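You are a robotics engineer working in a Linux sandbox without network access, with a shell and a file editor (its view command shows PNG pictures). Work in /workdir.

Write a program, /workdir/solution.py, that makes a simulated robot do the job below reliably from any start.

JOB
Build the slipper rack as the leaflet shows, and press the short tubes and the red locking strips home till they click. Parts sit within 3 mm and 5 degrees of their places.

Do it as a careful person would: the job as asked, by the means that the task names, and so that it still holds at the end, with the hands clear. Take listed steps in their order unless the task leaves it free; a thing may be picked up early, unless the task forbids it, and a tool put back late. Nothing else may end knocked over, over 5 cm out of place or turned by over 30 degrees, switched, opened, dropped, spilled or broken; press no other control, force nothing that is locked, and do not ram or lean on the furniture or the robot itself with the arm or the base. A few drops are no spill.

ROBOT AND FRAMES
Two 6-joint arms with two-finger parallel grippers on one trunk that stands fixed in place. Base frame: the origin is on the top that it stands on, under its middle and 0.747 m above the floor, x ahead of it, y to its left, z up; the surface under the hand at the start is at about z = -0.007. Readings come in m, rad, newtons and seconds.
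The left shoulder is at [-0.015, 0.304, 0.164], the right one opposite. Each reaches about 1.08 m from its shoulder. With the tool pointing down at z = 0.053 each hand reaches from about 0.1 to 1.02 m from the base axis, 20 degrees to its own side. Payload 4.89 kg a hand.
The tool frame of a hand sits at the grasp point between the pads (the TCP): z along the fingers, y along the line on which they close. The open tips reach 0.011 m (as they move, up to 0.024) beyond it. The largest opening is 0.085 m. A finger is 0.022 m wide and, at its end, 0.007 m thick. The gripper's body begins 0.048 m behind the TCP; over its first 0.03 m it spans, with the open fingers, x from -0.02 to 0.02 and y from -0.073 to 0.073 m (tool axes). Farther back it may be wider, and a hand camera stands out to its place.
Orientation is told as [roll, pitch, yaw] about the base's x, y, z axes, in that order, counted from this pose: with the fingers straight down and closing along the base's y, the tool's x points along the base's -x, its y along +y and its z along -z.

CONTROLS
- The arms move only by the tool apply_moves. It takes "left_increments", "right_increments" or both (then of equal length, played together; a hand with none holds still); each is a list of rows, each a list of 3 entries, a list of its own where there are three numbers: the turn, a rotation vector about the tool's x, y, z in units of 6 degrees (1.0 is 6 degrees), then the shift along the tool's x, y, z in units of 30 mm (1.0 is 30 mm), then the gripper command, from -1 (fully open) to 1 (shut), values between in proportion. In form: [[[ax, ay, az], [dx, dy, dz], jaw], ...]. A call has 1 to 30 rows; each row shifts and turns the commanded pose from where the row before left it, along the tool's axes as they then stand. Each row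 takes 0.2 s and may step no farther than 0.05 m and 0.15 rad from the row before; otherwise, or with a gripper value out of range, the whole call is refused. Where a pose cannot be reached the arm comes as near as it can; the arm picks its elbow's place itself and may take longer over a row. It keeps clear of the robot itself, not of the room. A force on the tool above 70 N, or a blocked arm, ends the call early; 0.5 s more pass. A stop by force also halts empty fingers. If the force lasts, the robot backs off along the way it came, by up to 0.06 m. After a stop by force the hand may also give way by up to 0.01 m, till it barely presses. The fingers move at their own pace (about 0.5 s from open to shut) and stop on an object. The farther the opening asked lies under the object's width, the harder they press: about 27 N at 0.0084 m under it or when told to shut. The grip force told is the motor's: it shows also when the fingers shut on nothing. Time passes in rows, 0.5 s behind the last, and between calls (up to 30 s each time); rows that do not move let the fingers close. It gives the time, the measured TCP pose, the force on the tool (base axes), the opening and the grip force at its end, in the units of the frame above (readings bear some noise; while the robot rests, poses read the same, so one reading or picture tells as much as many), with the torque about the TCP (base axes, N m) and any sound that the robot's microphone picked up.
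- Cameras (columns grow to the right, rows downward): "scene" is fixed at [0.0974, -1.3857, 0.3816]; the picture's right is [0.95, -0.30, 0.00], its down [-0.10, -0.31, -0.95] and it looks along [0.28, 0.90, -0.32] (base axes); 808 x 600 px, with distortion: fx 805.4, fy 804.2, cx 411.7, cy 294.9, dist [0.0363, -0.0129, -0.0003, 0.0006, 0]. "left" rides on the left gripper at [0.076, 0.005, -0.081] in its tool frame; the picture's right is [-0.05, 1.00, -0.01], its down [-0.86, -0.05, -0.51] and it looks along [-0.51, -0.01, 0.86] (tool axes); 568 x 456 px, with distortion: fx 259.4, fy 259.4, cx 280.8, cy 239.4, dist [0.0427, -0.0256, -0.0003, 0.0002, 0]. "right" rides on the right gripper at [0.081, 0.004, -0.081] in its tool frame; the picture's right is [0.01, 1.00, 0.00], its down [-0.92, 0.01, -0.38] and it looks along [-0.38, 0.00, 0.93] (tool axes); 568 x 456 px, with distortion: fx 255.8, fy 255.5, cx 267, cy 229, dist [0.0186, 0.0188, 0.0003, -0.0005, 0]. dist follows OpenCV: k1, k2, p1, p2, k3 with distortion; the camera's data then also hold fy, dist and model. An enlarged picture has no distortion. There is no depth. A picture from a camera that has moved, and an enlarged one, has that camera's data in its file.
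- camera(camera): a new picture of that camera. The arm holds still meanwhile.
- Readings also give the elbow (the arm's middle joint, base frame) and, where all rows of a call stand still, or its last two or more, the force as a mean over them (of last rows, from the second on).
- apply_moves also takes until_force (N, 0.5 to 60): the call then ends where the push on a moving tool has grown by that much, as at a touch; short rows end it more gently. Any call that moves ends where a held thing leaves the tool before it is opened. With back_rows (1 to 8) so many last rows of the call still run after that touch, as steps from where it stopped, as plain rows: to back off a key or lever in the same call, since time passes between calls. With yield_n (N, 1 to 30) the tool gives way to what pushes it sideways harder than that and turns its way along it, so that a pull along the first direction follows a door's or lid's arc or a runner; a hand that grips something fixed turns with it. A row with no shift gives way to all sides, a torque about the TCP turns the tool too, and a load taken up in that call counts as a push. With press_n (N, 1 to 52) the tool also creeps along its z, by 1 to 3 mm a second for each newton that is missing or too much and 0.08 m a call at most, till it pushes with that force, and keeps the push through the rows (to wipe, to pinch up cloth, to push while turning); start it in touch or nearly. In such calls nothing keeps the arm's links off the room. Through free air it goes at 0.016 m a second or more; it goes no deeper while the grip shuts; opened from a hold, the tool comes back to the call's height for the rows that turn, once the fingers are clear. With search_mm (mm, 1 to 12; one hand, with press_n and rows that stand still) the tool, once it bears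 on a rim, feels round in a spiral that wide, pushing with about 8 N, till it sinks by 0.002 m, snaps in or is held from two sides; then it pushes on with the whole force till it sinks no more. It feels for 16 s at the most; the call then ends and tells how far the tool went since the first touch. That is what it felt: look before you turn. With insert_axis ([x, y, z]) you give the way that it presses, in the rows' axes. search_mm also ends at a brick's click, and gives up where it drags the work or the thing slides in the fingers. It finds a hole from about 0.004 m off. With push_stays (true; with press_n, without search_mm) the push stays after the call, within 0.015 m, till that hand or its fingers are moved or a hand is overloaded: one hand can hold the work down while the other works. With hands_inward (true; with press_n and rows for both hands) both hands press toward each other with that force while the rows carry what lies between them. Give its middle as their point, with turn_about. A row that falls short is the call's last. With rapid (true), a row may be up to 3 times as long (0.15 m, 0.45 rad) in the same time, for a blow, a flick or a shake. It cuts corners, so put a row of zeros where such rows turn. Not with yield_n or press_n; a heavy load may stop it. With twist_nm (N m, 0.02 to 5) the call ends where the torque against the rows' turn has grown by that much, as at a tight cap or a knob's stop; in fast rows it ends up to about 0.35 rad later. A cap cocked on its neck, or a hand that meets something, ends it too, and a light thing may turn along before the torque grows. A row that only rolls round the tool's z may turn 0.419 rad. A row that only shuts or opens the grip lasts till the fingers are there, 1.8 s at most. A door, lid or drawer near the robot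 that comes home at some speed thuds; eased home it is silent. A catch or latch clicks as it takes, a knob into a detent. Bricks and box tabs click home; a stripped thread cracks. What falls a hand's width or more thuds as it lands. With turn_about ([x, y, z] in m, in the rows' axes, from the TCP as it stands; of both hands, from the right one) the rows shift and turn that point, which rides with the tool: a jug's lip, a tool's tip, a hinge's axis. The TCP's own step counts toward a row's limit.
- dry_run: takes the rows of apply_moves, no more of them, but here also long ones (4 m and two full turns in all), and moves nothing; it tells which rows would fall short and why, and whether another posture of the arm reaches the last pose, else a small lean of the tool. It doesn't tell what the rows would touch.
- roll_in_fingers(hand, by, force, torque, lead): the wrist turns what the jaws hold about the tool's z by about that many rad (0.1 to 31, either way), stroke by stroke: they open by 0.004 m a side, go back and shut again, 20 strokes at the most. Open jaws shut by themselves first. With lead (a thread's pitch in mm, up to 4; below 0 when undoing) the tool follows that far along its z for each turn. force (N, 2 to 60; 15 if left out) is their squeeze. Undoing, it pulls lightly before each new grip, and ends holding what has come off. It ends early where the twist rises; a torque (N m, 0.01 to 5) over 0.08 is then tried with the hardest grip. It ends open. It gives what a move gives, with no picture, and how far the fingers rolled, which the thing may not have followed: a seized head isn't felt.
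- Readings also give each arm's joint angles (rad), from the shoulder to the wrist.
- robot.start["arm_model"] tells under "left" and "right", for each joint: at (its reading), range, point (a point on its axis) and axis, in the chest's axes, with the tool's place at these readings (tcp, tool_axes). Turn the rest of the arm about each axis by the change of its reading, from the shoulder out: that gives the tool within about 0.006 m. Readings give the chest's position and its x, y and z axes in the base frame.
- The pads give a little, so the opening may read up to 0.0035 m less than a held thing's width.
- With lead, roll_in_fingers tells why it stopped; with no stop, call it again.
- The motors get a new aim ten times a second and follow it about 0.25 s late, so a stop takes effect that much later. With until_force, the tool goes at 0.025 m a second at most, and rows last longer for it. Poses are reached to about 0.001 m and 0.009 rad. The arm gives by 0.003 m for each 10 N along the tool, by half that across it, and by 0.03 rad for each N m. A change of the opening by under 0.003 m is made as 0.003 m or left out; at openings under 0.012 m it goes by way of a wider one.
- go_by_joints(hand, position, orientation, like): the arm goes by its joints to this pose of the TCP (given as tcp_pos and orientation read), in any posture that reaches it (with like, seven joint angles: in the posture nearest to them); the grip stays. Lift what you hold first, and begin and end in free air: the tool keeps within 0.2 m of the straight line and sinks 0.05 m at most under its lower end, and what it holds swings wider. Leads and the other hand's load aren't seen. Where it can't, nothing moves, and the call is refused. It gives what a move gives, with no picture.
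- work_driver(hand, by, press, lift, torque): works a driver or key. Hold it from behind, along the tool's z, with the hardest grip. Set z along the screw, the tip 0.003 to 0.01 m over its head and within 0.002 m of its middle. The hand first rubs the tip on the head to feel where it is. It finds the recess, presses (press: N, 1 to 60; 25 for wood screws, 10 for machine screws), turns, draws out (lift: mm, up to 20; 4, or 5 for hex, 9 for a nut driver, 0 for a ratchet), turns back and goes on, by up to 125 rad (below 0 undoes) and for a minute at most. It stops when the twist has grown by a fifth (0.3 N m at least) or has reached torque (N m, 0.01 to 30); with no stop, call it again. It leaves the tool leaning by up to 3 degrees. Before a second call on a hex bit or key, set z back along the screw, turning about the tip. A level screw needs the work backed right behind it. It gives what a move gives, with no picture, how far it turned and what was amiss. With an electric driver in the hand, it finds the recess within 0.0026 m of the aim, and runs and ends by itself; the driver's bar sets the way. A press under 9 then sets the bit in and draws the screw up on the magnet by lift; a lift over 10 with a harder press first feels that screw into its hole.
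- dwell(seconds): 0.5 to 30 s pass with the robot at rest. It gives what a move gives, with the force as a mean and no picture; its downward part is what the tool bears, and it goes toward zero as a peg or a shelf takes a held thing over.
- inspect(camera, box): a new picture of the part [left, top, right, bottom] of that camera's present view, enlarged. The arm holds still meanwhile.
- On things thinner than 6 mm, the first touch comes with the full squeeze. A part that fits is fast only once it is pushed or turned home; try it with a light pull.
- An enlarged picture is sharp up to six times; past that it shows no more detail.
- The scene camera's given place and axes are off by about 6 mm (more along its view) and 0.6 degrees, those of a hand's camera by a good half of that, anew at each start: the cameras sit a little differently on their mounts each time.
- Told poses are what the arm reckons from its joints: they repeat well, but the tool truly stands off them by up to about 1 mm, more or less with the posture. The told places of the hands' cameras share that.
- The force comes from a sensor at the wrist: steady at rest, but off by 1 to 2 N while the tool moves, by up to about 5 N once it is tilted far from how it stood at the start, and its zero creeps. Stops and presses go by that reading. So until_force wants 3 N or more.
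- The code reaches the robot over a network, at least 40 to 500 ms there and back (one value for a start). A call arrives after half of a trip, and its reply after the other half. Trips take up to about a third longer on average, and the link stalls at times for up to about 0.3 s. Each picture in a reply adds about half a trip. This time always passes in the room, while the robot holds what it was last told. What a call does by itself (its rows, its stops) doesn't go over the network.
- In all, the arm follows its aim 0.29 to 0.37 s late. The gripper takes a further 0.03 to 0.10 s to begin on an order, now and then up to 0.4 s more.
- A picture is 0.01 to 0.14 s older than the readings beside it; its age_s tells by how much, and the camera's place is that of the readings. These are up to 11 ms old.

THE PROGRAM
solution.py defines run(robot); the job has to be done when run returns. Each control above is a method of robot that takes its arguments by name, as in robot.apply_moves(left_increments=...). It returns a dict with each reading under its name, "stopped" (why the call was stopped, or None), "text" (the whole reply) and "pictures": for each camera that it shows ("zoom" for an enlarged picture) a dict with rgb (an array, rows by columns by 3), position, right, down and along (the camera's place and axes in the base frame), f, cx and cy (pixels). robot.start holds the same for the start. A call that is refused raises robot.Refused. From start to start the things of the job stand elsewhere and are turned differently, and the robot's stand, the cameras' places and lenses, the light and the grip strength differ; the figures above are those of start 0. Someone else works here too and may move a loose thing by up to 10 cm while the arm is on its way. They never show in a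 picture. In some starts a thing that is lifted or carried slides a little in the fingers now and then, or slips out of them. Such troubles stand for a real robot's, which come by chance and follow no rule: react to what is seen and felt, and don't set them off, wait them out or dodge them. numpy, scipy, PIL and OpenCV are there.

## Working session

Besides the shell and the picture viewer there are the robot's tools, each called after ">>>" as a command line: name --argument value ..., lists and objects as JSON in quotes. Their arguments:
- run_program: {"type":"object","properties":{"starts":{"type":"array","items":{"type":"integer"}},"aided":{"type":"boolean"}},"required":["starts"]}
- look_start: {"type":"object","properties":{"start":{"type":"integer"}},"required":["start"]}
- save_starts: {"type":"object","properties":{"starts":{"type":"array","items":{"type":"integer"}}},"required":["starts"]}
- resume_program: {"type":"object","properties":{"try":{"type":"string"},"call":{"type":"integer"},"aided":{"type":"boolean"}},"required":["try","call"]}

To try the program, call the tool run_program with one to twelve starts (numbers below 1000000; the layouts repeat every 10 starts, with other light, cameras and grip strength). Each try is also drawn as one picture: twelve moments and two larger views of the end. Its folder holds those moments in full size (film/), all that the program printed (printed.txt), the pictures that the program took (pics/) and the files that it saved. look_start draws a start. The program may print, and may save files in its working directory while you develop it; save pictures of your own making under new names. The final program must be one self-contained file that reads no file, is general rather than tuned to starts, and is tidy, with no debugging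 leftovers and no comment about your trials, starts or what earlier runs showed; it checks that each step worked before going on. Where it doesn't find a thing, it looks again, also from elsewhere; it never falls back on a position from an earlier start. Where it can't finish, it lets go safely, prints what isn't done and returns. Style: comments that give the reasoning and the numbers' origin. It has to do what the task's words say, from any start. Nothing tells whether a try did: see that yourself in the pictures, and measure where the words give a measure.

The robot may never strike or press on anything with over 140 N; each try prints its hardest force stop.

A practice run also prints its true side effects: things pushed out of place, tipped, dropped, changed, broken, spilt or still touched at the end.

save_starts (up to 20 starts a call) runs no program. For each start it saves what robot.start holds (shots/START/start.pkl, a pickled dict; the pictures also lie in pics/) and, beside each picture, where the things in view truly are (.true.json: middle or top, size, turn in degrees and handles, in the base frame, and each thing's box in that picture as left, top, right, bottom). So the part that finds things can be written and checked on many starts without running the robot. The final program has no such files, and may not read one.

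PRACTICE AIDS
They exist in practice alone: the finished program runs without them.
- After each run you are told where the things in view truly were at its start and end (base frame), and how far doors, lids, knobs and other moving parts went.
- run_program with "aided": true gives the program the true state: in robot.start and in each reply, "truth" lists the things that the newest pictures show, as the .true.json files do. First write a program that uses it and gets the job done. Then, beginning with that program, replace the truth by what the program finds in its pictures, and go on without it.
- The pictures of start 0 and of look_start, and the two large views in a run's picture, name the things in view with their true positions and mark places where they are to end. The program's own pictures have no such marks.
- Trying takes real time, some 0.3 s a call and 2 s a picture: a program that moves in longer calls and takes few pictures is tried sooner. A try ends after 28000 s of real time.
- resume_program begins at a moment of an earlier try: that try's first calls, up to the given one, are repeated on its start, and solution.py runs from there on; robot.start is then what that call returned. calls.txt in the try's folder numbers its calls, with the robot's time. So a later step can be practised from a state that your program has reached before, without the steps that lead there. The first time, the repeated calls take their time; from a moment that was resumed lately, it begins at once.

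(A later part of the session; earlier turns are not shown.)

```bash
cd /workdir; ls; ls runs | tail -20; wc -l dev/*.py
```

```text
dev
pics
runs
shots
solution.py
start0
tmp
004_start8
005_start10
006_start10
007_start10
008_start4
009_start1
009_start10
009_start2
009_start3
009_start4
009_start5
009_start6
009_start7
009_start8
009_start9
010_start4
011_start1
011_start2
012_start1
012_start3
   24 dev/ba0.py
    9 dev/ed.py
   20 dev/geo0.py
   59 dev/lib0.py
    9 dev/mont.py
   36 dev/ortho0.py
  295 dev/p1.py
  327 dev/p2.py
   88 dev/p3.py
  110 dev/p3b.py
  371 dev/p4.py
   21 dev/resume.py
   26 dev/t0.py
   15 dev/t1.py
   20 dev/t2.py
   13 dev/t3.py
   37 dev/t4.py
   10 dev/t5.py
   14 dev/v.py
   67 dev/x_log.py
   26 dev/x_survey.py
 1597 total
```

```bash
cd /workdir; cat dev/p1.py dev/p2.py
```

```text
"""Builds the slipper rack with the right arm and its hand camera.

Steps, in the leaflet's order: four short tubes ("posts") into the base, two side bars onto them
with the notches inward, five long tubes into the notches, two red strips onto the bars' pins.

The rack stands so near the right arm that the arm's shoulder housing sweeps through it. So the
base is first slid outward, and every grasp and path is checked against a model of arm and parts.
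Things are found by fitting their edges to pictures. Lengths are in metres, angles in radians, and
poses are 4 x 4 matrices in the base frame.
"""
import itertools

import cv2
import numpy as np
from scipy.spatial.transform import Rotation

# ---------------------------------------------------------------------------------------- frames

X, Y, Z = np.eye(3)


def shift(x=0.0, y=0.0, z=0.0):
    pose = np.eye(4)
    pose[:3, 3] = x, y, z
    return pose


def nudge(step):
    """Pose(s) from six numbers each: a shift and a rotation vector."""
    step = np.asarray(step, float)
    pose = np.zeros(step.shape[:-1] + (4, 4))
    pose[..., :3, :3] = Rotation.from_rotvec(step[..., 3:].reshape(-1, 3)).as_matrix().reshape(
        step.shape[:-1] + (3, 3))
    pose[..., :3, 3] = step[..., :3]
    pose[..., 3, 3] = 1
    return pose


def turn(axis, angle):
    return nudge([0, 0, 0, *(axis * angle)])


def flat(x, y, z, yaw):
    return nudge([x, y, z, 0, 0, yaw])


def inv(pose):
    return np.linalg.inv(pose)


def apply(pose, points):
    """Points (m x 3) carried by one pose, or by each of a stack of poses."""
    return points @ np.swapaxes(pose[..., :3, :3], -1, -2) + pose[..., None, :3, 3]


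def offset(start, end):
    """The six numbers that nudge one pose into another, in the first one's axes."""
    step = inv(start) @ end
    return np.r_[step[:3, 3], Rotation.from_matrix(step[:3, :3]).as_rotvec()]


def raised(pose, height):
    return shift(z=height) @ pose


def yaw_of(pose):
    return np.arctan2(pose[1, 0], pose[0, 0])


def length(vectors):
    return np.linalg.norm(vectors, axis=-1)


def unit(vectors):
    return vectors / (length(vectors)[..., None] + 1e-12)


def spread(half, step):
    """Values from -half to half, zero among them."""
    return np.arange(-round(half / step), round(half / step) + 1) * step


DOWN = turn(Y, np.pi)           # the tool's axes at orientation [0, 0, 0]
UPRIGHT = turn(Y, -np.pi / 2)   # stands a part's x axis up
HALF_TURN = turn(Z, np.pi)


def tool_pose(reply, side):
    pose = shift(*reply[f"{side}_tcp_pos"])
    pose[:3, :3] = Rotation.from_euler("xyz", reply[f"{side}_orientation"]).as_matrix()
    return pose @ DOWN


def camera_pose(picture):
    pose = shift(*picture["position"])
    pose[:3, :3] = Rotation.from_matrix(np.transpose([picture[axis] for axis in ("right", "down", "along")])).as_matrix()
    return pose


# ----------------------------------------------------------------------------------------- parts
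# Sizes of a kit of scale 1, measured in rectified close-ups; the scale of the kit at hand is found
# with the camera. A part's x axis runs along it. Tubes have their origin in the middle, all else
# under the middle. The base's slats run along its y; a bar's notches open toward its -y.

SOCKET_X, SOCKET_Y, SOCKET_TOP, SOCKET_R, BORE_R = 0.095, 0.138, 0.040, 0.013, 0.0082
SLAT_PITCH, SLAT_HALF, SLAT_TOP, RAIL_HALF, RAIL_TOP = 0.036, 0.009, 0.0294, 0.008, 0.0314
POST_HALF, POST_R, POST_SEAT = 0.070, 0.008, 0.014
BAR_HALF, BAR_BODY, BAR_TOP, BAR_SEAT, PIN = 0.013, 0.084, 0.035, 0.134, 0.005
NOTCH_PITCH, NOTCH_HALF, NOTCH_WALL, NOTCH_DEPTH = 0.034, 0.0066, 0.005, 0.013
TUBE_HALF, TUBE_R, ROUNDING = 0.1422, 0.006, 0.0003
STRIP_HALF, STRIP_TOP = 0.108, 0.012
REST_X, REST_Y, REST_TOP, REST_PITCH = 0.090, 0.100, 0.018, 0.042
HOLDER_X, HOLDER_Y, HOLDER_TOP, HOLDER_PITCH, HOLDER_FLOOR = 0.092, 0.019, 0.026, 0.046, 0.005
LEAFLET_HALF, LEAFLET_SLOPE, LEAFLET_LEAN = 0.210, 0.297, 0.47   # an A3 sheet, the same at any scale

WIDTH = {"post": 2 * POST_R, "tube": 2 * TUBE_R, "bar": 2 * BAR_HALF, "strip": 2 * BAR_HALF,
         "base": 2 * SLAT_HALF}
RODS = {"post": (POST_HALF, POST_R), "tube": (TUBE_HALF, TUBE_R)}
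CORNERS = list(itertools.product((1, -1), repeat=2))

# Each kind's bulk as rounded boxes: (middle, half sizes, rounding added all round).
BULK = {
    "base": [((0, 0, RAIL_TOP / 2), (2 * SLAT_PITCH + SLAT_HALF, SOCKET_Y + RAIL_HALF, RAIL_TOP / 2), 0)]
    + [((a * SOCKET_X, b * SOCKET_Y, SOCKET_TOP / 2), (0.007, 0.007, SOCKET_TOP / 2 - 0.006), 0.006)
       for a, b in CORNERS],
    "post": [((0, 0, 0), (POST_HALF - POST_R, 0, 0), POST_R)],
    "tube": [((0, 0, 0), (TUBE_HALF - TUBE_R, 0, 0), TUBE_R)],
    "bar": [((0, 0, BAR_TOP / 2), (STRIP_HALF - 0.006, BAR_HALF - 0.006, BAR_TOP / 2 - 0.006), 0.006)],
    "strip": [((0, 0, STRIP_TOP / 2), (STRIP_HALF, BAR_HALF, STRIP_TOP / 2), 0)],
    "rest": [((0, 0, 0.002), (REST_X, REST_Y, 0.002), 0)]
    + [((a * (REST_X - 0.01), 0, REST_TOP / 2), (0.01, REST_Y, REST_TOP / 2), 0) for a in (1, -1)],
    "holder": [((0, 0, HOLDER_TOP / 2), (HOLDER_X, HOLDER_Y, HOLDER_TOP / 2), 0)],
}
LEAFLET_FACE = turn(Y, LEAFLET_LEAN)   # from the middle of its foot: x into the sheet, z up along it


class Thing:
    """A thing on the bench, where it was last seen."""

    def __init__(self, kind, pose, scale, on=None):
        self.kind, self.pose, self.scale = kind, pose, scale
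        self.on = on   # the thing that it stands in and moves with

    def at(self, pose):
        return Thing(self.kind, pose, self.scale)

    def boxes(self):
        """(pose, half sizes, rounding) of each box of its bulk."""
        if self.kind == "leaflet":
            return [(self.pose @ LEAFLET_FACE @ shift(0.05, 0, LEAFLET_SLOPE / 2),
                     np.array([0.05, LEAFLET_HALF, LEAFLET_SLOPE / 2]), 0.0)]
        k = self.scale
        return [(self.pose @ shift(*np.multiply(middle, k)), np.multiply(half, k), rounding * k)
                for middle, half, rounding in BULK[self.kind]]

    def balls(self):
        """Its bulk as balls (x, y, z, radius) 12 mm apart at most, so that no tube fits between."""
        balls = []
        for pose, half, rounding in self.boxes():
            grid = np.array(list(itertools.product(
                *[np.linspace(-h, h, int(np.ceil(h / 0.006)) + 1) for h in half])))
            grid = grid[(np.abs(grid) > half - 1e-9).sum(1) >= 2]   # the edges are enough
            balls.append(np.c_[apply(pose, grid), np.full(len(grid), rounding)])
        return np.vstack(balls)


def gaps(middles, radii, things):
    """The gap between each ball and the nearest of the things, 0.1 at most."""
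    least = np.full(middles.shape[:-1], 0.1)
    for thing in things:
        for pose, half, rounding in thing.boxes():
            out = np.abs((middles - pose[:3, 3]) @ pose[:3, :3]) - half
            least = np.minimum(least, length(np.maximum(out, 0)) + np.minimum(out.max(-1), 0) - rounding - radii)
    return least


def rack_parts(base):
    """The parts in their places on the base, in building order. Far ones come before near ones,
    which would be in the shoulder housing's way."""
    k, top = base.scale, BAR_SEAT + BAR_TOP

    def part(kind, x, y, z, attitude=np.eye(4)):
        return Thing(kind, base.pose @ shift(x * k, y * k, z * k) @ attitude, k, base)

    return ([part("post", a * SOCKET_X, b * SOCKET_Y, POST_SEAT + POST_HALF, UPRIGHT) for a, b in CORNERS]
            + [part("bar", 0, SOCKET_Y, BAR_SEAT), part("bar", 0, -SOCKET_Y, BAR_SEAT, HALF_TURN)]
            + [part("tube", i * NOTCH_PITCH, 0, top - NOTCH_DEPTH + TUBE_R, turn(Z, np.pi / 2))
               for i in range(2, -3, -1)]
            + [part("strip", 0, b * SOCKET_Y, top) for b in (1, -1)])


# ------------------------------------------------------------------------------------- the arm
# Link lengths from robot.start["arm_model"]; the radii of the housings as seen in the pictures.

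UPPER_ARM, FOREARM, WRIST_LINK, HAND_LENGTH, SIDESTEP = 0.425, 0.392, 0.100, 0.242, 0.134
HOUSING_END, HOUSING_R = 0.158, 0.063
TIP, PALM = 0.024, 0.048   # nearly shut fingers end this far beyond the TCP; the palm lies behind it


def hand_balls(opening):
    """Fingers, linkage, body and camera as balls in the tool's frame."""
    pad = opening / 2
    side = [(x, pad + 0.004, z, 0.004) for x in (-0.007, 0.007) for z in (TIP - 0.004, 0.01, 0, -0.01)]
    side += [(0, pad + 0.007, TIP - 0.012, 0.007), (0, pad + 0.009, -0.004, 0.009)]
    side += [(0, pad + 0.014, -0.026, 0.016), (0, pad / 2 + 0.04, -0.05, 0.02), (0, 0.054, -0.075, 0.02)]
    return np.array(side + [(x, -y, z, r) for x, y, z, r in side]
                    + [(0, 0, -0.078, 0.03), (0, 0, -0.11, 0.042), (0, 0, -0.15, 0.042),
                       (0, 0, -0.19, 0.042), (0.085, 0, -0.092, 0.027)])


class Arm:
    """Kinematics of the right arm, elbow up and wrist down, for stacks of tool poses.

    A pose is told by its "stance": heading of the arm, reach and height of the wrist from the
    shoulder, slope of the wrist link, and the last two joints. Moving evenly from one stance to
    another swings the shoulder housing through no more than the angle between them.
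    """

    def __init__(self, start):
        self.shoulder = np.add(start["chest position"], start["arm_model"]["right"]["point"][0])
        self.camera = inv(tool_pose(start, "right")) @ camera_pose(start["pictures"]["right"])

    @staticmethod
    def _axes(heading):
        ahead = np.outer(np.cos(heading), X) + np.outer(np.sin(heading), Y)
        return ahead, np.cross(Z, ahead)

    def stances(self, poses):
        tool_x, tool_y, tool_z, tcp = np.moveaxis(np.asarray(poses)[:, :3], 2, 0)
        wrist = tcp - HAND_LENGTH * tool_z - self.shoulder
        reach = np.sqrt(np.maximum(length(wrist[:, :2]) ** 2 - SIDESTEP ** 2, 0))
        heading = np.arctan2(wrist[:, 1], wrist[:, 0]) - np.arctan2(SIDESTEP, reach)
        ahead, aside = self._axes(heading)
        link = unit(np.cross(tool_z, aside))
        return np.c_[heading, reach, wrist[:, 2], np.arctan2(link[:, 2], (link * ahead).sum(1)),
                     np.arccos(np.clip((tool_z * aside).sum(1), -1, 1)),
                     np.arctan2((tool_y * link).sum(1), -(tool_x * link).sum(1))]

    def _wrist(self, stances):
        ahead, aside = self._axes(stances[:, 0])
        link = np.cos(stances[:, 3:4]) * ahead + np.sin(stances[:, 3:4]) * Z
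        return self.shoulder + SIDESTEP * aside + stances[:, 1:2] * ahead + stances[:, 2:3] * Z, link

    def poses(self, stances):
        aside = self._axes(stances[:, 0])[1]
        wrist, link = self._wrist(stances)
        tool_z = np.cos(stances[:, 4:5]) * aside + np.sin(stances[:, 4:5]) * np.cross(aside, link)
        tool_x = -np.cos(stances[:, 5:]) * link - np.sin(stances[:, 5:]) * np.cross(tool_z, link)
        poses = np.tile(np.eye(4), (len(stances), 1, 1))
        poses[:, :3] = np.stack([tool_x, np.cross(tool_z, tool_x), tool_z, wrist + HAND_LENGTH * tool_z], 2)
        return poses

    def room(self, poses, opening, things, floor, load=np.zeros((0, 4))):
        """The least gap of arm, hand and load (balls in the tool's frame) to the things, the bench
        and the arm itself over all poses; below zero if a pose is out of reach. Gaps of fingers and
        load count fourfold, as their places are known that much better."""
        poses = np.asarray(poses)
        stances = self.stances(poses)
        heading, reach, height, slope, bend, roll = stances.T
        out, up = reach - WRIST_LINK * np.cos(slope), height - WRIST_LINK * np.sin(slope)
        span = np.hypot(out, up)
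        # Under 0.16 the forearm meets the shoulder; the last joint ends at 3.05 rad.
        if (reach.min() < 0.06 or span.min() < 0.162 or span.max() > 0.79 or np.abs(roll).max() > 2.98
                or np.abs(bend - np.pi / 2).max() > 1.25):
            return -1.0
        lean = np.arctan2(out, up) - np.arccos((UPPER_ARM ** 2 + span ** 2 - FOREARM ** 2) / (2 * UPPER_ARM * span))
        if lean.min() < -1.45:
            return -1.0
        ahead, aside = self._axes(heading)
        wrist, link = self._wrist(stances)
        root = self.shoulder + SIDESTEP * aside
        upper = UPPER_ARM * (np.sin(lean)[:, None] * ahead + np.cos(lean)[:, None] * Z)
        knee = wrist - WRIST_LINK * link
        trunk = [(self.shoulder + 0 * aside, self.shoulder + HOUSING_END * aside, HOUSING_R),
                 (root, root + upper, 0.055),
                 (self.shoulder + 0 * aside, self.shoulder * [1, 1, 0] + 0 * aside, 0.07)]
        starts, ends, radii = map(np.array, zip(
            trunk[1], (wrist, knee, 0.048), (knee, knee - SIDESTEP * aside, 0.048),
            (knee - SIDESTEP * aside, self.shoulder + upper, 0.045)))
        limbs = np.linspace(starts, ends, 7)
        # The housing has to swing here from the left, where it is out of everything's way.
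        housing = self.shoulder + HOUSING_END * self._axes(np.linspace(0, heading.min(), 24))[1]
        least = min(gaps(limbs, radii[:, None], things).min(), gaps(housing, HOUSING_R, things).min(),
                    (limbs[..., 2] - radii[:, None]).min() - floor)
        balls = np.vstack([hand_balls(opening), load])
        middles, radii = apply(poses, balls[:, :3]), balls[:, 3]
        bulky = radii >= 0.02
        free = np.minimum(gaps(middles, radii, things), middles[..., 2] - radii - floor + 0.003 * ~bulky)
        least = min(least, (free * np.where(bulky, 1, 4)).min())
        for a, b, radius in trunk:
            rel, axis = middles - a[:, None], (b - a)[:, None]
            along = np.clip((rel * axis).sum(2) / (axis * axis).sum(2), 0, 1)
            # The controller keeps the hand 12 mm from the arm, as dry_run shows.
            least = min(least, (length(rel - along[..., None] * axis) - radius - radii - 0.012 * bulky).min())
        return least

# ---------------------------------------------------------------------------------------- vision
# An outline is a list of edge points with their directions, running so that the thing lies on
# the left as the camera sees it.

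def stroke(start, end, count):
    start, end = np.array(start, float), np.array(end, float)
    along = (np.arange(count)[:, None] + 0.8) / (count + 0.6)   # keeps off the corners
    return np.c_[start + along * (end - start), np.tile(unit(end - start), (count, 1))]


def arc(middle, radius, first, last, count):
    angles = first + (np.arange(count) + 0.5) / count * (last - first)
    out = np.c_[np.cos(angles), np.sin(angles), 0 * angles]
    return np.c_[middle + radius * out, np.sign(last - first) * np.cross(Z, out)]


def and_turned(*pieces):
    """The pieces and their copies half a turn round."""
    edges = np.vstack(pieces)
    return np.vstack([edges, edges * [-1, -1, 1, -1, -1, 1]])


def top_outlines():
    """The upper faces of the things that are found by them."""
    inner, outer = SOCKET_Y - RAIL_HALF, SOCKET_Y + RAIL_HALF
    base = [stroke((0.078, outer, RAIL_TOP), (-0.078, outer, RAIL_TOP), 24)]
< truncated lines 323-366 >
...n zip(*pieces)]


def box_outline(middle, half, eyes):
    """Silhouette of a box: the edges between a face that the eye sees and one that it doesn't."""
    points, directions, used = [], [], []
    for axis, (a, b) in itertools.product(range(3), CORNERS):
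        run, first, second = np.roll(np.eye(3), -axis, 0) * [[1], [a], [b]]
        centre = middle + (first + second) * half
        edge = stroke(centre - run * half, centre + run * half, (20, 9, 2)[axis])[:, :3]
        sees_first, sees_second = (eyes - centre) @ first > 0, (eyes - centre) @ second > 0
        points.append(np.broadcast_to(edge, (len(eyes),) + edge.shape))
        directions.append(np.where(sees_first, 1, -1)[:, None, None] * np.cross(first, second) + 0 * edge)
        used.append(np.repeat((sees_first != sees_second)[:, None], len(edge), 1))
    return np.concatenate(points, 1), np.concatenate(directions, 1), np.concatenate(used, 1)


def outline(thing, eyes):
    """Edge points, their directions and which of them count, for each eye; all in the thing's frame."""
    k = thing.scale
    if thing.kind in RODS:
        return rod_outline(*np.multiply(RODS[thing.kind], k), eyes)
    if thing.kind not in TOP_OUTLINES:
        middle, half, _ = BULK[thing.kind][0]
        return box_outline(np.multiply(middle, k), np.multiply(half, k), eyes)
    edges = np.tile(TOP_OUTLINES[thing.kind], (len(eyes), 1, 1))
    if thing.kind == "rest":   # its sides are as brown as its top: where one shows, its foot is the edge
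        edges[..., 2] *= ((eyes[:, None] - edges[..., :3]) * np.cross(Z, edges[..., 3:])).sum(2) > 0
    return edges[..., :3] * (1 if thing.kind == "leaflet" else k), edges[..., 3:], np.ones(edges.shape[:2], bool)


def blocked(eye, points, boxes):
    """Which points lie behind one of the boxes, seen from the eye."""
    hidden = np.zeros(len(points), bool)
    for pose, half, rounding in boxes:
        origin, rays = (eye - pose[:3, 3]) @ pose[:3, :3], (points - eye) @ pose[:3, :3] + 1e-12
        low, high = (-half - rounding - origin) / rays, (half + rounding - origin) / rays
        enter, leave = np.minimum(low, high).max(1), np.maximum(low, high).min(1)
        hidden |= (enter < leave) & (leave > 0) & (enter < 0.99)
    return hidden


def sample(image, pixels):
    """Bilinear values of an image at pixels (n x m x 2)."""
    pixels = pixels.astype(np.float32)
    return np.concatenate([cv2.remap(image, part[..., 0], part[..., 1], cv2.INTER_LINEAR)
                           for part in np.array_split(pixels, len(pixels) // 30000 + 1)])


class Mount:
    """How the hand camera truly sits, as a step from its told pose."""

    def __init__(self):
        self.error = np.eye(4)


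class View:
    """A picture from the hand camera."""

    def __init__(self, picture, tool, opening, mount):
        self.tool, self.mount, self.told = tool, mount, camera_pose(picture)
        self.focal = np.array([picture["f"], picture.get("fy", picture["f"])])
        self.centre = np.array([picture["cx"], picture["cy"]]) - 0.5   # told from the pixels' corner
        self.lens = np.array(picture.get("dist", np.zeros(5)), float)
        self.rgb = cv2.GaussianBlur(np.asarray(picture["rgb"], np.float32), (0, 0), 0.7)
        red, green, _ = np.moveaxis(self.rgb, 2, 0)
        # White stands out from the green bench best in red light; red and wood do so by their hue.
        # Steel mirrors its surroundings, and may differ from them either way in either.
        self.channels = {"white": [red.copy()], "red": [red - green], "steel": [red.copy(), red - green]}
        # Edges are weighed against the light around them, so that shadows don't matter.
        self.light = cv2.GaussianBlur((red + green) / 2, (0, 0), 3) + 15
        self.open = self._past_hand(opening)
        self._slopes = {}

    @property
    def pose(self):
        return self.told @ self.mount.error

    @property
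    def eye(self):
        return self.pose[:3, 3]

    def _past_hand(self, opening):
        """1 for the pixels that the fingers leave free, else 0."""
        rows, columns = self.light.shape
        grid = np.dstack(np.meshgrid(np.arange(1.5, columns, 4), np.arange(1.5, rows, 4)))
        rays = np.dstack([(grid - self.centre) / self.focal, np.ones(grid.shape[:2])])
        boxes = [(self.tool @ shift(0, side * (opening / 2 + y), z), np.array(half), 0.0) for side in (1, -1)
                 for y, z, half in ((0.005, 0.002, (0.013, 0.006, 0.024)), (0.02, -0.03, (0.016, 0.018, 0.018)),
                                    (0.03, -0.055, (0.021, 0.035, 0.02)))]
        free = ~blocked(self.eye, apply(self.pose, rays.reshape(-1, 3)), boxes).reshape(grid.shape[:2])
        free[[0, -1]] = free[:, [0, -1]] = False
        return cv2.resize(free.astype(np.float32), (columns, rows), interpolation=cv2.INTER_NEAREST)

    def project(self, points, pose=None):
        pose = self.pose if pose is None else pose
        local = (points - pose[:3, 3]) @ pose[:3, :3]
        ideal = np.clip(local[..., :2] / np.maximum(local[..., 2:], 1e-4), -3, 3)
        r2 = np.minimum((ideal ** 2).sum(-1, keepdims=True), 2.6)   # the lens model ends at the corners
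        k1, k2, p1, p2 = self.lens[:4]
        bent = ideal * (1 + k1 * r2 + k2 * r2 ** 2 + 2 * (ideal @ [p2, p1])[..., None]) + r2 * [p2, p1]
        return self.centre + self.focal * bent

    def edge_pixels(self, points, directions):
        """Pixels of edge points, and the unit normals there that point into the thing."""
        pixels = self.project(points)
        run = unit(self.project(points + 2e-4 * directions) - pixels)
        return pixels, np.stack([run[..., 1], -run[..., 0]], -1)

    def slopes(self, channel, blur):
        if (channel, blur) not in self._slopes:
            slope = squashed_slopes(self.channels[channel], self.light, self.open)
            self._slopes[channel, blur] = cv2.GaussianBlur(slope, (0, 0), blur) * np.hypot(1, blur / 1.6) if blur else slope
        return self._slopes[channel, blur]


def squashed_slopes(images, light, free):
    """A channel's gradient, its size squashed to under 1 so that faint edges count too."""
    images = [cv2.GaussianBlur(image, (0, 0), 0.8) for image in images]
    slopes = [np.dstack([cv2.Sobel(image, -1, 1, 0), cv2.Sobel(image, -1, 0, 1)]) / 8 for image in images]
    slope = slopes[0] if len(slopes) == 1 else sum(map(doubled, slopes))
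    return slope * (free / (length(slope) + 0.04 * light + 1e-6))[..., None]   # half way at 4 % a pixel


def doubled(slopes):
    """Slopes at twice their angle, so that an edge counts the same whichever side is the lighter."""
    x, y = np.moveaxis(slopes, -1, 0)
    return np.stack([x * x - y * y, 2 * x * y], -1) / (length(slopes)[..., None] + 1e-6)


def scores(views, thing, poses, blur):
    """How well the thing's edges agree with the views at each of many poses, about 0 to 1."""
    total, count = 0.0, 0.0
    for view in views:
        points, directions, used = outline(thing, apply(inv(poses), view.eye[None])[:, 0])
        keep = used.any(0)
        pixels, normals = view.edge_pixels(apply(poses, points[:, keep]),
                                           directions[:, keep] @ np.swapaxes(poses[:, :3, :3], 1, 2))
        slope = sample(view.slopes(CHANNEL[thing.kind], blur), pixels)
        across = (slope * (doubled(normals) if thing.kind in RODS else normals)).sum(-1)
        total = total + (across * used[:, keep]).sum(1)
        count = count + (np.maximum(sample(view.open, pixels), 0.3) * used[:, keep]).sum(1)
    return total / count


def best_near(views, thing, steps, blur):
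    """The best of the poses that the steps (a list of values for each of the six axes) lead to."""
    poses = thing.pose @ nudge(np.array(list(itertools.product(*steps))))
    marks = np.concatenate([scores(views, thing, part, blur) for part in np.array_split(poses, len(poses) // 3000 + 1)])
    return poses[marks.argmax()]


def scan(views, thing, window, yaws, count=1):
    """The best places for a thing that is shifted within the window (x from, to, y from, to) and
    turned about the vertical: (score, pose), best first. Its outline is slid over the views,
    redrawn as from straight above at the outline's height."""
    cell = 0.002
    level = shift(*-thing.pose[:2, 3]) @ thing.pose
    points, directions, used = outline(thing, apply(inv(level), np.array([[0.0, 0.0, 5.0]])))
    points, directions = apply(level, points[used]), directions[used] @ level[:3, :3].T
    height = np.median(points[:, 2])
    points, directions = (a[np.abs(points[:, 2] - height) < 0.016] for a in (points, directions))
    border = int(length(points[:, :2]).max() / cell) + 2
    xs, ys = (np.arange(a - border * cell, b + (border + 0.5) * cell, cell) for a, b in (window[:2], window[2:]))
    ground = np.stack(np.meshgrid(xs, ys, [height]), -1)[:, :, 0]
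    field, seen = 0.0, 0.0
    for view in views:
        pixels = view.project(ground)
        free = cv2.erode(sample(view.open, pixels), np.ones((3, 3)))
        field = field + squashed_slopes([sample(image, pixels) for image in view.channels[CHANNEL[thing.kind]]],
                                        sample(view.light, pixels) * 1.5, free)
        seen = seen + free
    field = (field / np.maximum(seen, 1)[..., None]).astype(np.float32)
    best, best_yaw = -np.inf, 0.0
    for yaw in yaws:
        spin = turn(Z, yaw)[:3, :3]
        cells = np.round((points @ spin.T)[:, :2] / cell).astype(int) + border
        normals = unit(np.cross(Z, directions @ spin.T)[:, :2])
        template = np.zeros((2 * border + 1, 2 * border + 1, 2), np.float32)
        np.add.at(template, (cells[:, 1], cells[:, 0]), doubled(normals) if thing.kind in RODS else normals)
        marks = cv2.matchTemplate(field, template, cv2.TM_CCORR) / len(points)
        best, best_yaw = np.maximum(marks, best), np.where(marks > best, yaw, best_yaw)
    found = []
    for _ in range(count):
        row, column = np.unravel_index(best.argmax(), best.shape)
        yaw = best_yaw[row, column]
        found.append((best[row, column], flat(xs[column + border], ys[row + border], 0, yaw) @ level))
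        reach = np.array([np.cos(yaw), np.sin(yaw)]) * border   # the same thing, slid along itself
        cv2.line(best, *(tuple(int(v) for v in (column, row) + a * reach) for a in (1, -1)), -1.0, 11)
    return found


def find_edges(view, thing, others, reach):
    """Looks for the thing's edges within reach (m) of where they should be. Gives the outline's
    points in sight, the edge pixel for each, its normal, and how plain the edge is (0 to 1)."""
    points, directions, used = outline(thing, apply(inv(thing.pose), view.eye[None]))
    points, directions = points[used], directions[used]
    world = apply(thing.pose, points)
    pixels, normals = view.edge_pixels(world, directions @ thing.pose[:3, :3].T)
    shown = (sample(view.open, pixels[None])[0] > 0.99) & ~blocked(
        view.eye, world, [box for other in others if other is not thing for box in other.boxes()])
    world, pixels, normals = world[shown], pixels[shown], normals[shown]
    if not len(world):
        return world, pixels, normals, np.zeros(0)
    width = np.maximum(reach * view.focal[0] / ((world - view.eye) @ view.pose[:3, 2]), 1.5)[:, None]
    steps = spread(width.max() + 1.5, 0.5)
    line = pixels[:, None] + steps[:, None] * normals[:, None]
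    sideways = normals[:, None, ::-1] * [1, -1]
    profile = np.dstack([sum(sample(image, line + a * sideways) for a in (-1.5, 0, 1.5)) / 3
                         for image in view.channels[CHANNEL[thing.kind]]])
    slope = np.gradient(profile, 0.5, axis=1)
    slope = (length(slope) if thing.kind in RODS else np.maximum(slope[..., 0], 0)) / sample(view.light, pixels[:, None])
    before, here, after = slope[:, :-2], slope[:, 1:-1], slope[:, 2:]
    plain = here / (here + 0.025) * (here >= before) * (here > after) * (np.abs(steps[1:-1]) <= width)
    pick = np.arange(len(world)), (plain * np.exp(-0.5 * (steps[1:-1] / width) ** 2)).argmax(1)
    fine = 0.25 * (after[pick] - before[pick]) / np.maximum(2 * here[pick] - before[pick] - after[pick], 1e-9)
    return world, pixels + (steps[1:-1][pick[1]] + np.clip(fine, -0.25, 0.25))[:, None] * normals, normals, plain[pick]


def fit(views, thing, freedom, others=(), reaches=(0.003, 0.002, 0.001, 0.001), riders=(), calibrate=False):
    """Moves the thing so that its outline lies on the edges in the views. Freedom tells how far
    each of its six coordinates is in doubt. Riders are things fixed to it, whose edges count as its
    own. To calibrate, the kit's scale and the camera's mount are fitted too.
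    Gives, for each view, the share of the outline in sight that lies on an edge."""
    mount = views[0].mount
    pose, scale, error = thing.pose, thing.scale, mount.error
    doubt = np.r_[freedom, [0.05, 0.005, 0.005, 0.01, 0.01, 0.01, 0.01] if calibrate else []] + 1e-7

    def misses(values, matches):
        thing.pose = pose @ nudge(values[:6])
        if calibrate:
            thing.scale, mount.error = scale * (1 + values[6]), error @ nudge(values[7:])
        return np.concatenate([((view.project(apply(thing.pose, points * thing.scale)) - pixels) * normals).sum(1)
                               for view, (points, pixels, normals, _) in zip(views, matches)])

    values = np.zeros(len(doubt))
    for reach in reaches:
        whole = [thing] + [rider.at(thing.pose @ inv(pose) @ rider.pose) for rider in riders]
        matches = [[np.concatenate(column) for column in
                    zip(*[find_edges(view, piece, whole[1:] + list(others), reach) for piece in whole])] for view in views]
        # An edge is good to half a pixel, or to 0.25 mm from near by, as the corners are rounded.
        noise = np.concatenate([np.hypot(0.5, 0.00025 * view.focal[0] / length(match[0] - view.eye))
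                                for view, match in zip(views, matches)])
        matches = [(apply(inv(thing.pose), points) / thing.scale, *rest) for points, *rest in matches]
        plain = np.concatenate([match[3] for match in matches])
        slopes = np.transpose([misses(values + step, matches) - misses(values - step, matches)
                               for step in np.eye(len(values)) * 1e-5]) / 2e-5
        for _ in range(4):
            miss = misses(values, matches)
            weights = plain ** 2 / (noise ** 2 + (miss * 0.001 / reach) ** 2 * 2)
            weights /= 1 + (miss / noise * 0.0004 / reach) ** 2
            values = values - np.linalg.solve(slopes.T * weights @ slopes + np.diag(doubt ** -2),
                                              slopes.T @ (weights * miss) + values / doubt ** 2)
        miss = misses(values, matches)
    hits = np.split((np.abs(miss) < 2 * noise) & (plain > 0.35), np.cumsum([len(match[0]) for match in matches])[:-1])
    return np.array([hit.sum() / max(len(hit), 20) for hit in hits])
```

```bash
cd /workdir; cat dev/p3.py dev/p3b.py
```

```text
# ---------------------------------------------------------------------------------------- motion

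class Trouble(Exception):
    """A step didn't work; the text says how."""


def line(start, end, step=0.01):
    """Poses from start to end in a straight line, turning evenly; a radian counts as 0.3 m."""
    way = offset(start, end)
    count = int(max(length(way[:3]), 0.3 * length(way[3:])) / step) + 1
    return list(start @ nudge(np.linspace(0, 1, count + 1)[:, None] * way))


class Hand:
    """Sends one hand along poses. Rows count from the commanded pose, so that is kept here."""

    def __init__(self, robot, side):
        self.robot, self.side, self.reply = robot, side, robot.start
        self.aim, self.opening = self.pose, self.read("grip_width")
        self.snaps = 0

    def read(self, name):
        return np.array(self.reply[f"{self.side}_{name}"])

    @property
    def pose(self):
        return tool_pose(self.reply, self.side)

    def _rows(self, poses):
        jaw = float(np.clip(1 - self.opening / 0.0425, -1, 1))
        ways = [offset(a, b) for a, b in zip([self.aim] + list(poses), poses)]
        return {f"{self.side}_increments":
                [[(np.degrees(way[3:]) / 6).tolist(), (way[:3] / 0.03).tolist(), jaw] for way in ways]}

    def send(self, poses, **options):
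        """One row for each pose. Gives whether all of them were run."""
        for first in range(0, len(poses), 30):
            part = [self.aim] + list(poses[first:first + 30])
            self.reply = self.robot.apply_moves(**self._rows(part[1:]), **options)
            self.snaps += sum(text.count("snap") + text.count("click")
                              for text in self.reply["text"].splitlines() if text.startswith("heard"))
            self.aim = part[-1]
            if self.reply["stopped"]:   # the commanded pose now lies on the way, where the tool got to
                way = [pose for a, b in zip(part, part[1:]) for pose in line(a, b, 0.0003)]
                self.aim = min(way, key=lambda pose: length(pose[:3, 3] - self.read("tcp_pos")))
            error = offset(self.aim, self.pose)
            if length(error[:3]) > 0.026 or length(error[3:]) > 0.05:
                self.aim = self.pose
                return False
            if self.reply["stopped"]:
                return False
        return True

    def reaches(self, path):
        """Whether the controller would follow the path without meeting the robot itself."""
        poses = [path[i] for i in np.linspace(0, len(path) - 1, min(len(path), 30)).round().astype(int)]
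        return f"{self.side} hand would fall short" not in self.robot.dry_run(**self._rows(poses))

    def follow(self, path, pace=0.04, rest=2):
        """Runs along a path at pace (m a row), starting and ending softly, then rests some rows."""
        ways = np.array([offset(a, b) for a, b in zip(path, path[1:])])
        marks = np.r_[0, np.cumsum(np.maximum(length(ways[:, :3]), 0.32 * length(ways[:, 3:])) + 1e-9)]
        count = int(marks[-1] / pace) + 4
        speeds = np.minimum(np.minimum(np.arange(count) + 1, count - np.arange(count)), 4)
        places = np.interp(np.cumsum(speeds) / speeds.sum() * marks[-1], marks, np.arange(len(path)))
        legs = np.minimum(places.astype(int), len(ways) - 1)
        poses = [path[leg] @ nudge((place - leg) * ways[leg]) for leg, place in zip(legs, places)]
        if not self.send(poses + [path[-1]] * rest):
            raise Trouble(f"the arm was stopped on its way ({self.reply['stopped']})")

    def go(self, pose, pace=0.03, rest=2):
        self.follow(line(self.aim, pose), pace, rest)

    def feel(self, poses, force, step=0.005):
        """Goes straight from pose to pose until the push has grown by the force. Gives whether it has."""
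        path = [pose for a, b in zip([self.aim] + poses, poses) for pose in line(a, b, step)[1:]]
        return not self.send(path, until_force=float(force))

    def relax(self):
        """Takes the push off: the aim comes back up to where the tool is."""
        self.go(raised(self.aim, self.pose[2, 3] - self.aim[2, 3]))

    def open_to(self, opening):
        self.opening = opening
        self.send([self.aim])
        return float(self.read("grip_width"))



# -------------------------------------------------------------------------------------- planning

COMFORT = 0.02        # more room than this is of no further use
LEAFLET_PUSH = 0.04   # things may end 5 cm from their places
ENGAGEMENT = {"post": SOCKET_TOP - POST_SEAT, "bar": POST_SEAT + 2 * POST_HALF - BAR_SEAT,
              "tube": NOTCH_DEPTH, "strip": PIN}   # how far each part goes into its place


def choose_site(base, leaflet, things, shoulder):
    """Where to build, and how far the leaflet has to give way for it.

    The shoulder housing should pass the near posts and, if it can be had, the nearest long tube;
    the hand needs room beside the rack over each loose part; and little should be moved."""
    k, (x, y, z) = base.scale, base.pose[:3, 3]
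    moves = np.array(list(itertools.product(np.arange(-0.02, 0.15, 0.005), spread(0.12, 0.005), [0], [0], [0],
                                            spread(0.32, 0.04))))
    poses = nudge(moves + [x, y, z, 0, 0, yaw_of(base.pose)])
    corners = np.array([(a * SOCKET_X, b * SOCKET_Y, 0) for a, b in CORNERS]) * k
    sweep = HOUSING_END + HOUSING_R
    past_posts = length((apply(poses, corners) - shoulder)[..., :2]).min(1) - BAR_HALF * k - sweep
    past_tubes = -apply(inv(poses), shoulder[None])[:, 0, 0] - (2 * NOTCH_PITCH + TUBE_R) * k - sweep
    parts = apply(inv(poses), np.array([thing.pose[:3, 3] for thing in things if thing.kind in ENGAGEMENT]))
    beside = length(np.maximum(np.abs(parts[..., :2]) - corners[0, :2], 0)).min(1)
    worth = (8 * np.minimum(past_posts, 0.008) + 2 * np.minimum(past_posts, COMFORT) + 2 * np.minimum(past_tubes, 0.012)
             + 3 * np.minimum(beside, 0.05) + np.minimum(beside, 0.07)
             - 0.1 * length(moves[:, :2]) - 0.02 * np.abs(moves[:, 5]))
    rim = base.at(np.eye(4)).balls()
    rim = rim[rim[:, 2] < 0.007] + [0, 0, 0.004, 0]
    options = [(value - 0.3 * push, push, pose) for push in (0, LEAFLET_PUSH / 2, LEAFLET_PUSH)
               for free in [gaps(apply(poses, corners + 0.008 * Z), SOCKET_R * k,
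                                 things + [leaflet.at(leaflet.pose @ shift(push))]).min(1) > 0.005]
               for value, pose in zip(worth[free], poses[free])]
    for _, push, pose in sorted(options, key=lambda option: -option[0]):
        way = np.array(line(base.pose, pose, 0.02)[1:])
        if gaps(apply(way, rim[:, :3]), rim[:, 3], things + [leaflet.at(leaflet.pose @ shift(push))]).min() > 0.003:
            return pose, push
    return base.pose, 0


def alike(kind):
    """The turns that leave a part as it was."""
    if kind == "post":
        return [flip @ turn(X, angle) for flip in (np.eye(4), HALF_TURN) for angle in np.arange(16) * np.pi / 8]
    if kind == "tube":
        return [flip @ turn(X, angle) for flip in (np.eye(4), HALF_TURN) for angle in spread(0.3, 0.15)]
    return [np.eye(4), HALF_TURN] if kind == "strip" else [np.eye(4)]


def holds(part, floor, camera):
    """The ways to hold a part as it lies: (cost, the tool's pose in the part's frame)."""
    k, height = part.scale, part.pose[2, 3] - floor

    def over(along, tips, tilt):
        """From above, with the lowest corner of the finger tips at a height in the part's frame."""
        return shift(along, 0, tips + TIP * np.cos(tilt) + 0.011 * abs(np.sin(tilt))) @ DOWN @ turn(Y, tilt)

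    tilts = spread(0.45, 0.15)
    if part.kind == "post" and abs(part.pose[2, 0]) > 0.7:
        # Both ends stay in the camera's view. In an upright hold it can be pressed home at once.
        return [(cost + 0.2 * bool(tilt), shift(POST_HALF * k - depth) @ UPRIGHT @ turn(Y, tilt))
                for cost, depth in ((0, 0.026), (0.4, 0.005)) for tilt in tilts]
    if part.kind == "post":   # lying: half of the quarter turn is made at each end of the way
        return [(0, over(POST_HALF * k - 0.008, 0.0015 - height, -tilt)) for tilt in (0.65, 0.8, 0.95)]
    if part.kind == "base":   # by a slat; at an outer one the fingers can't wedge between its neighbours
        return [(0.5 * (abs(slat) < 2), shift(slat * SLAT_PITCH * k) @ turn(Z, way) @ over(0, SLAT_TOP * k - 0.007, 0))
                for slat in range(-2, 3) for way in (np.pi / 2, -np.pi / 2)]
    if part.kind == "bar":
        return [(6 * abs(along), flip @ over(along, 0.008, tilt))
                for flip in (np.eye(4), HALF_TURN) for along in (-0.051 * k, -0.017 * k, 0.017 * k) for tilt in tilts]
    if part.kind == "tube":   # beside a rail of the rest
        half, tips, places = TUBE_HALF, max(0.0015 - height, -0.008), ((0, 0.016 - (REST_X - 0.02) * k),
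                                                                      (0.25, -0.017 - REST_X * k))
    else:
        half, tips, places = STRIP_HALF, 0.0015, ((0, 0.078 - STRIP_HALF * k), (0.4, 0.04 - STRIP_HALF * k))
    ways = [(cost, over(along, tips, tilt)) for tilt in tilts for cost, along in places]
    # Tubes and strips show how they sit in the fingers only by an end, so that has to be in view.
    ends = [(inv(hold @ camera) @ shift(-half * k, 0, 0.01))[:3, 3] for _, hold in ways]
    return [way for way, end in zip(ways, ends) if -end[1] / end[2] < 0.77]


def approach_width(part):
    """The opening to come at a part with. Between slats and between tubes there is little to spare."""
    return WIDTH[part.kind] * part.scale + {"base": 0.005, "tube": 0.007}.get(part.kind, 0.01)


def grasps(arm, part, goal, things, floor):
    """The ways to take a part to a goal pose, easiest first: (cost, hold, start, end). The last two
    are the part's pose and the goal, turned so that the hold fits them."""

    def cost(pose, hold, load):
        tool = pose @ hold
        tilt = np.arccos(np.clip(-tool[2, 2], -1, 1))
        if tilt > 1.0:
            return np.inf
        column = [raised(tool, height) for height in (0, 0.02, 0.045, 0.07, 0.1, 0.13, 0.16, 0.2, 0.25)]
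        room = arm.room(column, approach_width(part), things, floor)
        if room > 0 and part.kind != "base":   # which is only slid
            room = min(room, arm.room(column[2:], approach_width(part), things, floor, load))
        return tilt + 2 * (1 - min(room / COMFORT, 1)) ** 3 if room > 0 else np.inf

    ways = []
    for hold_cost, hold in holds(part, floor, arm.camera):
        load = part.at(inv(hold)).balls()
        ends = [sorted(((cost(pose @ same, hold, load), pose @ same) for same in alike(part.kind)),
                       key=lambda end: end[0])[:3] for pose in (part.pose, goal)]
        ways += [(hold_cost + first + second, hold, start, end)
                 for (first, start), (second, end) in itertools.product(*ends) if first + second < np.inf]
    return sorted(ways, key=lambda way: way[0])
```

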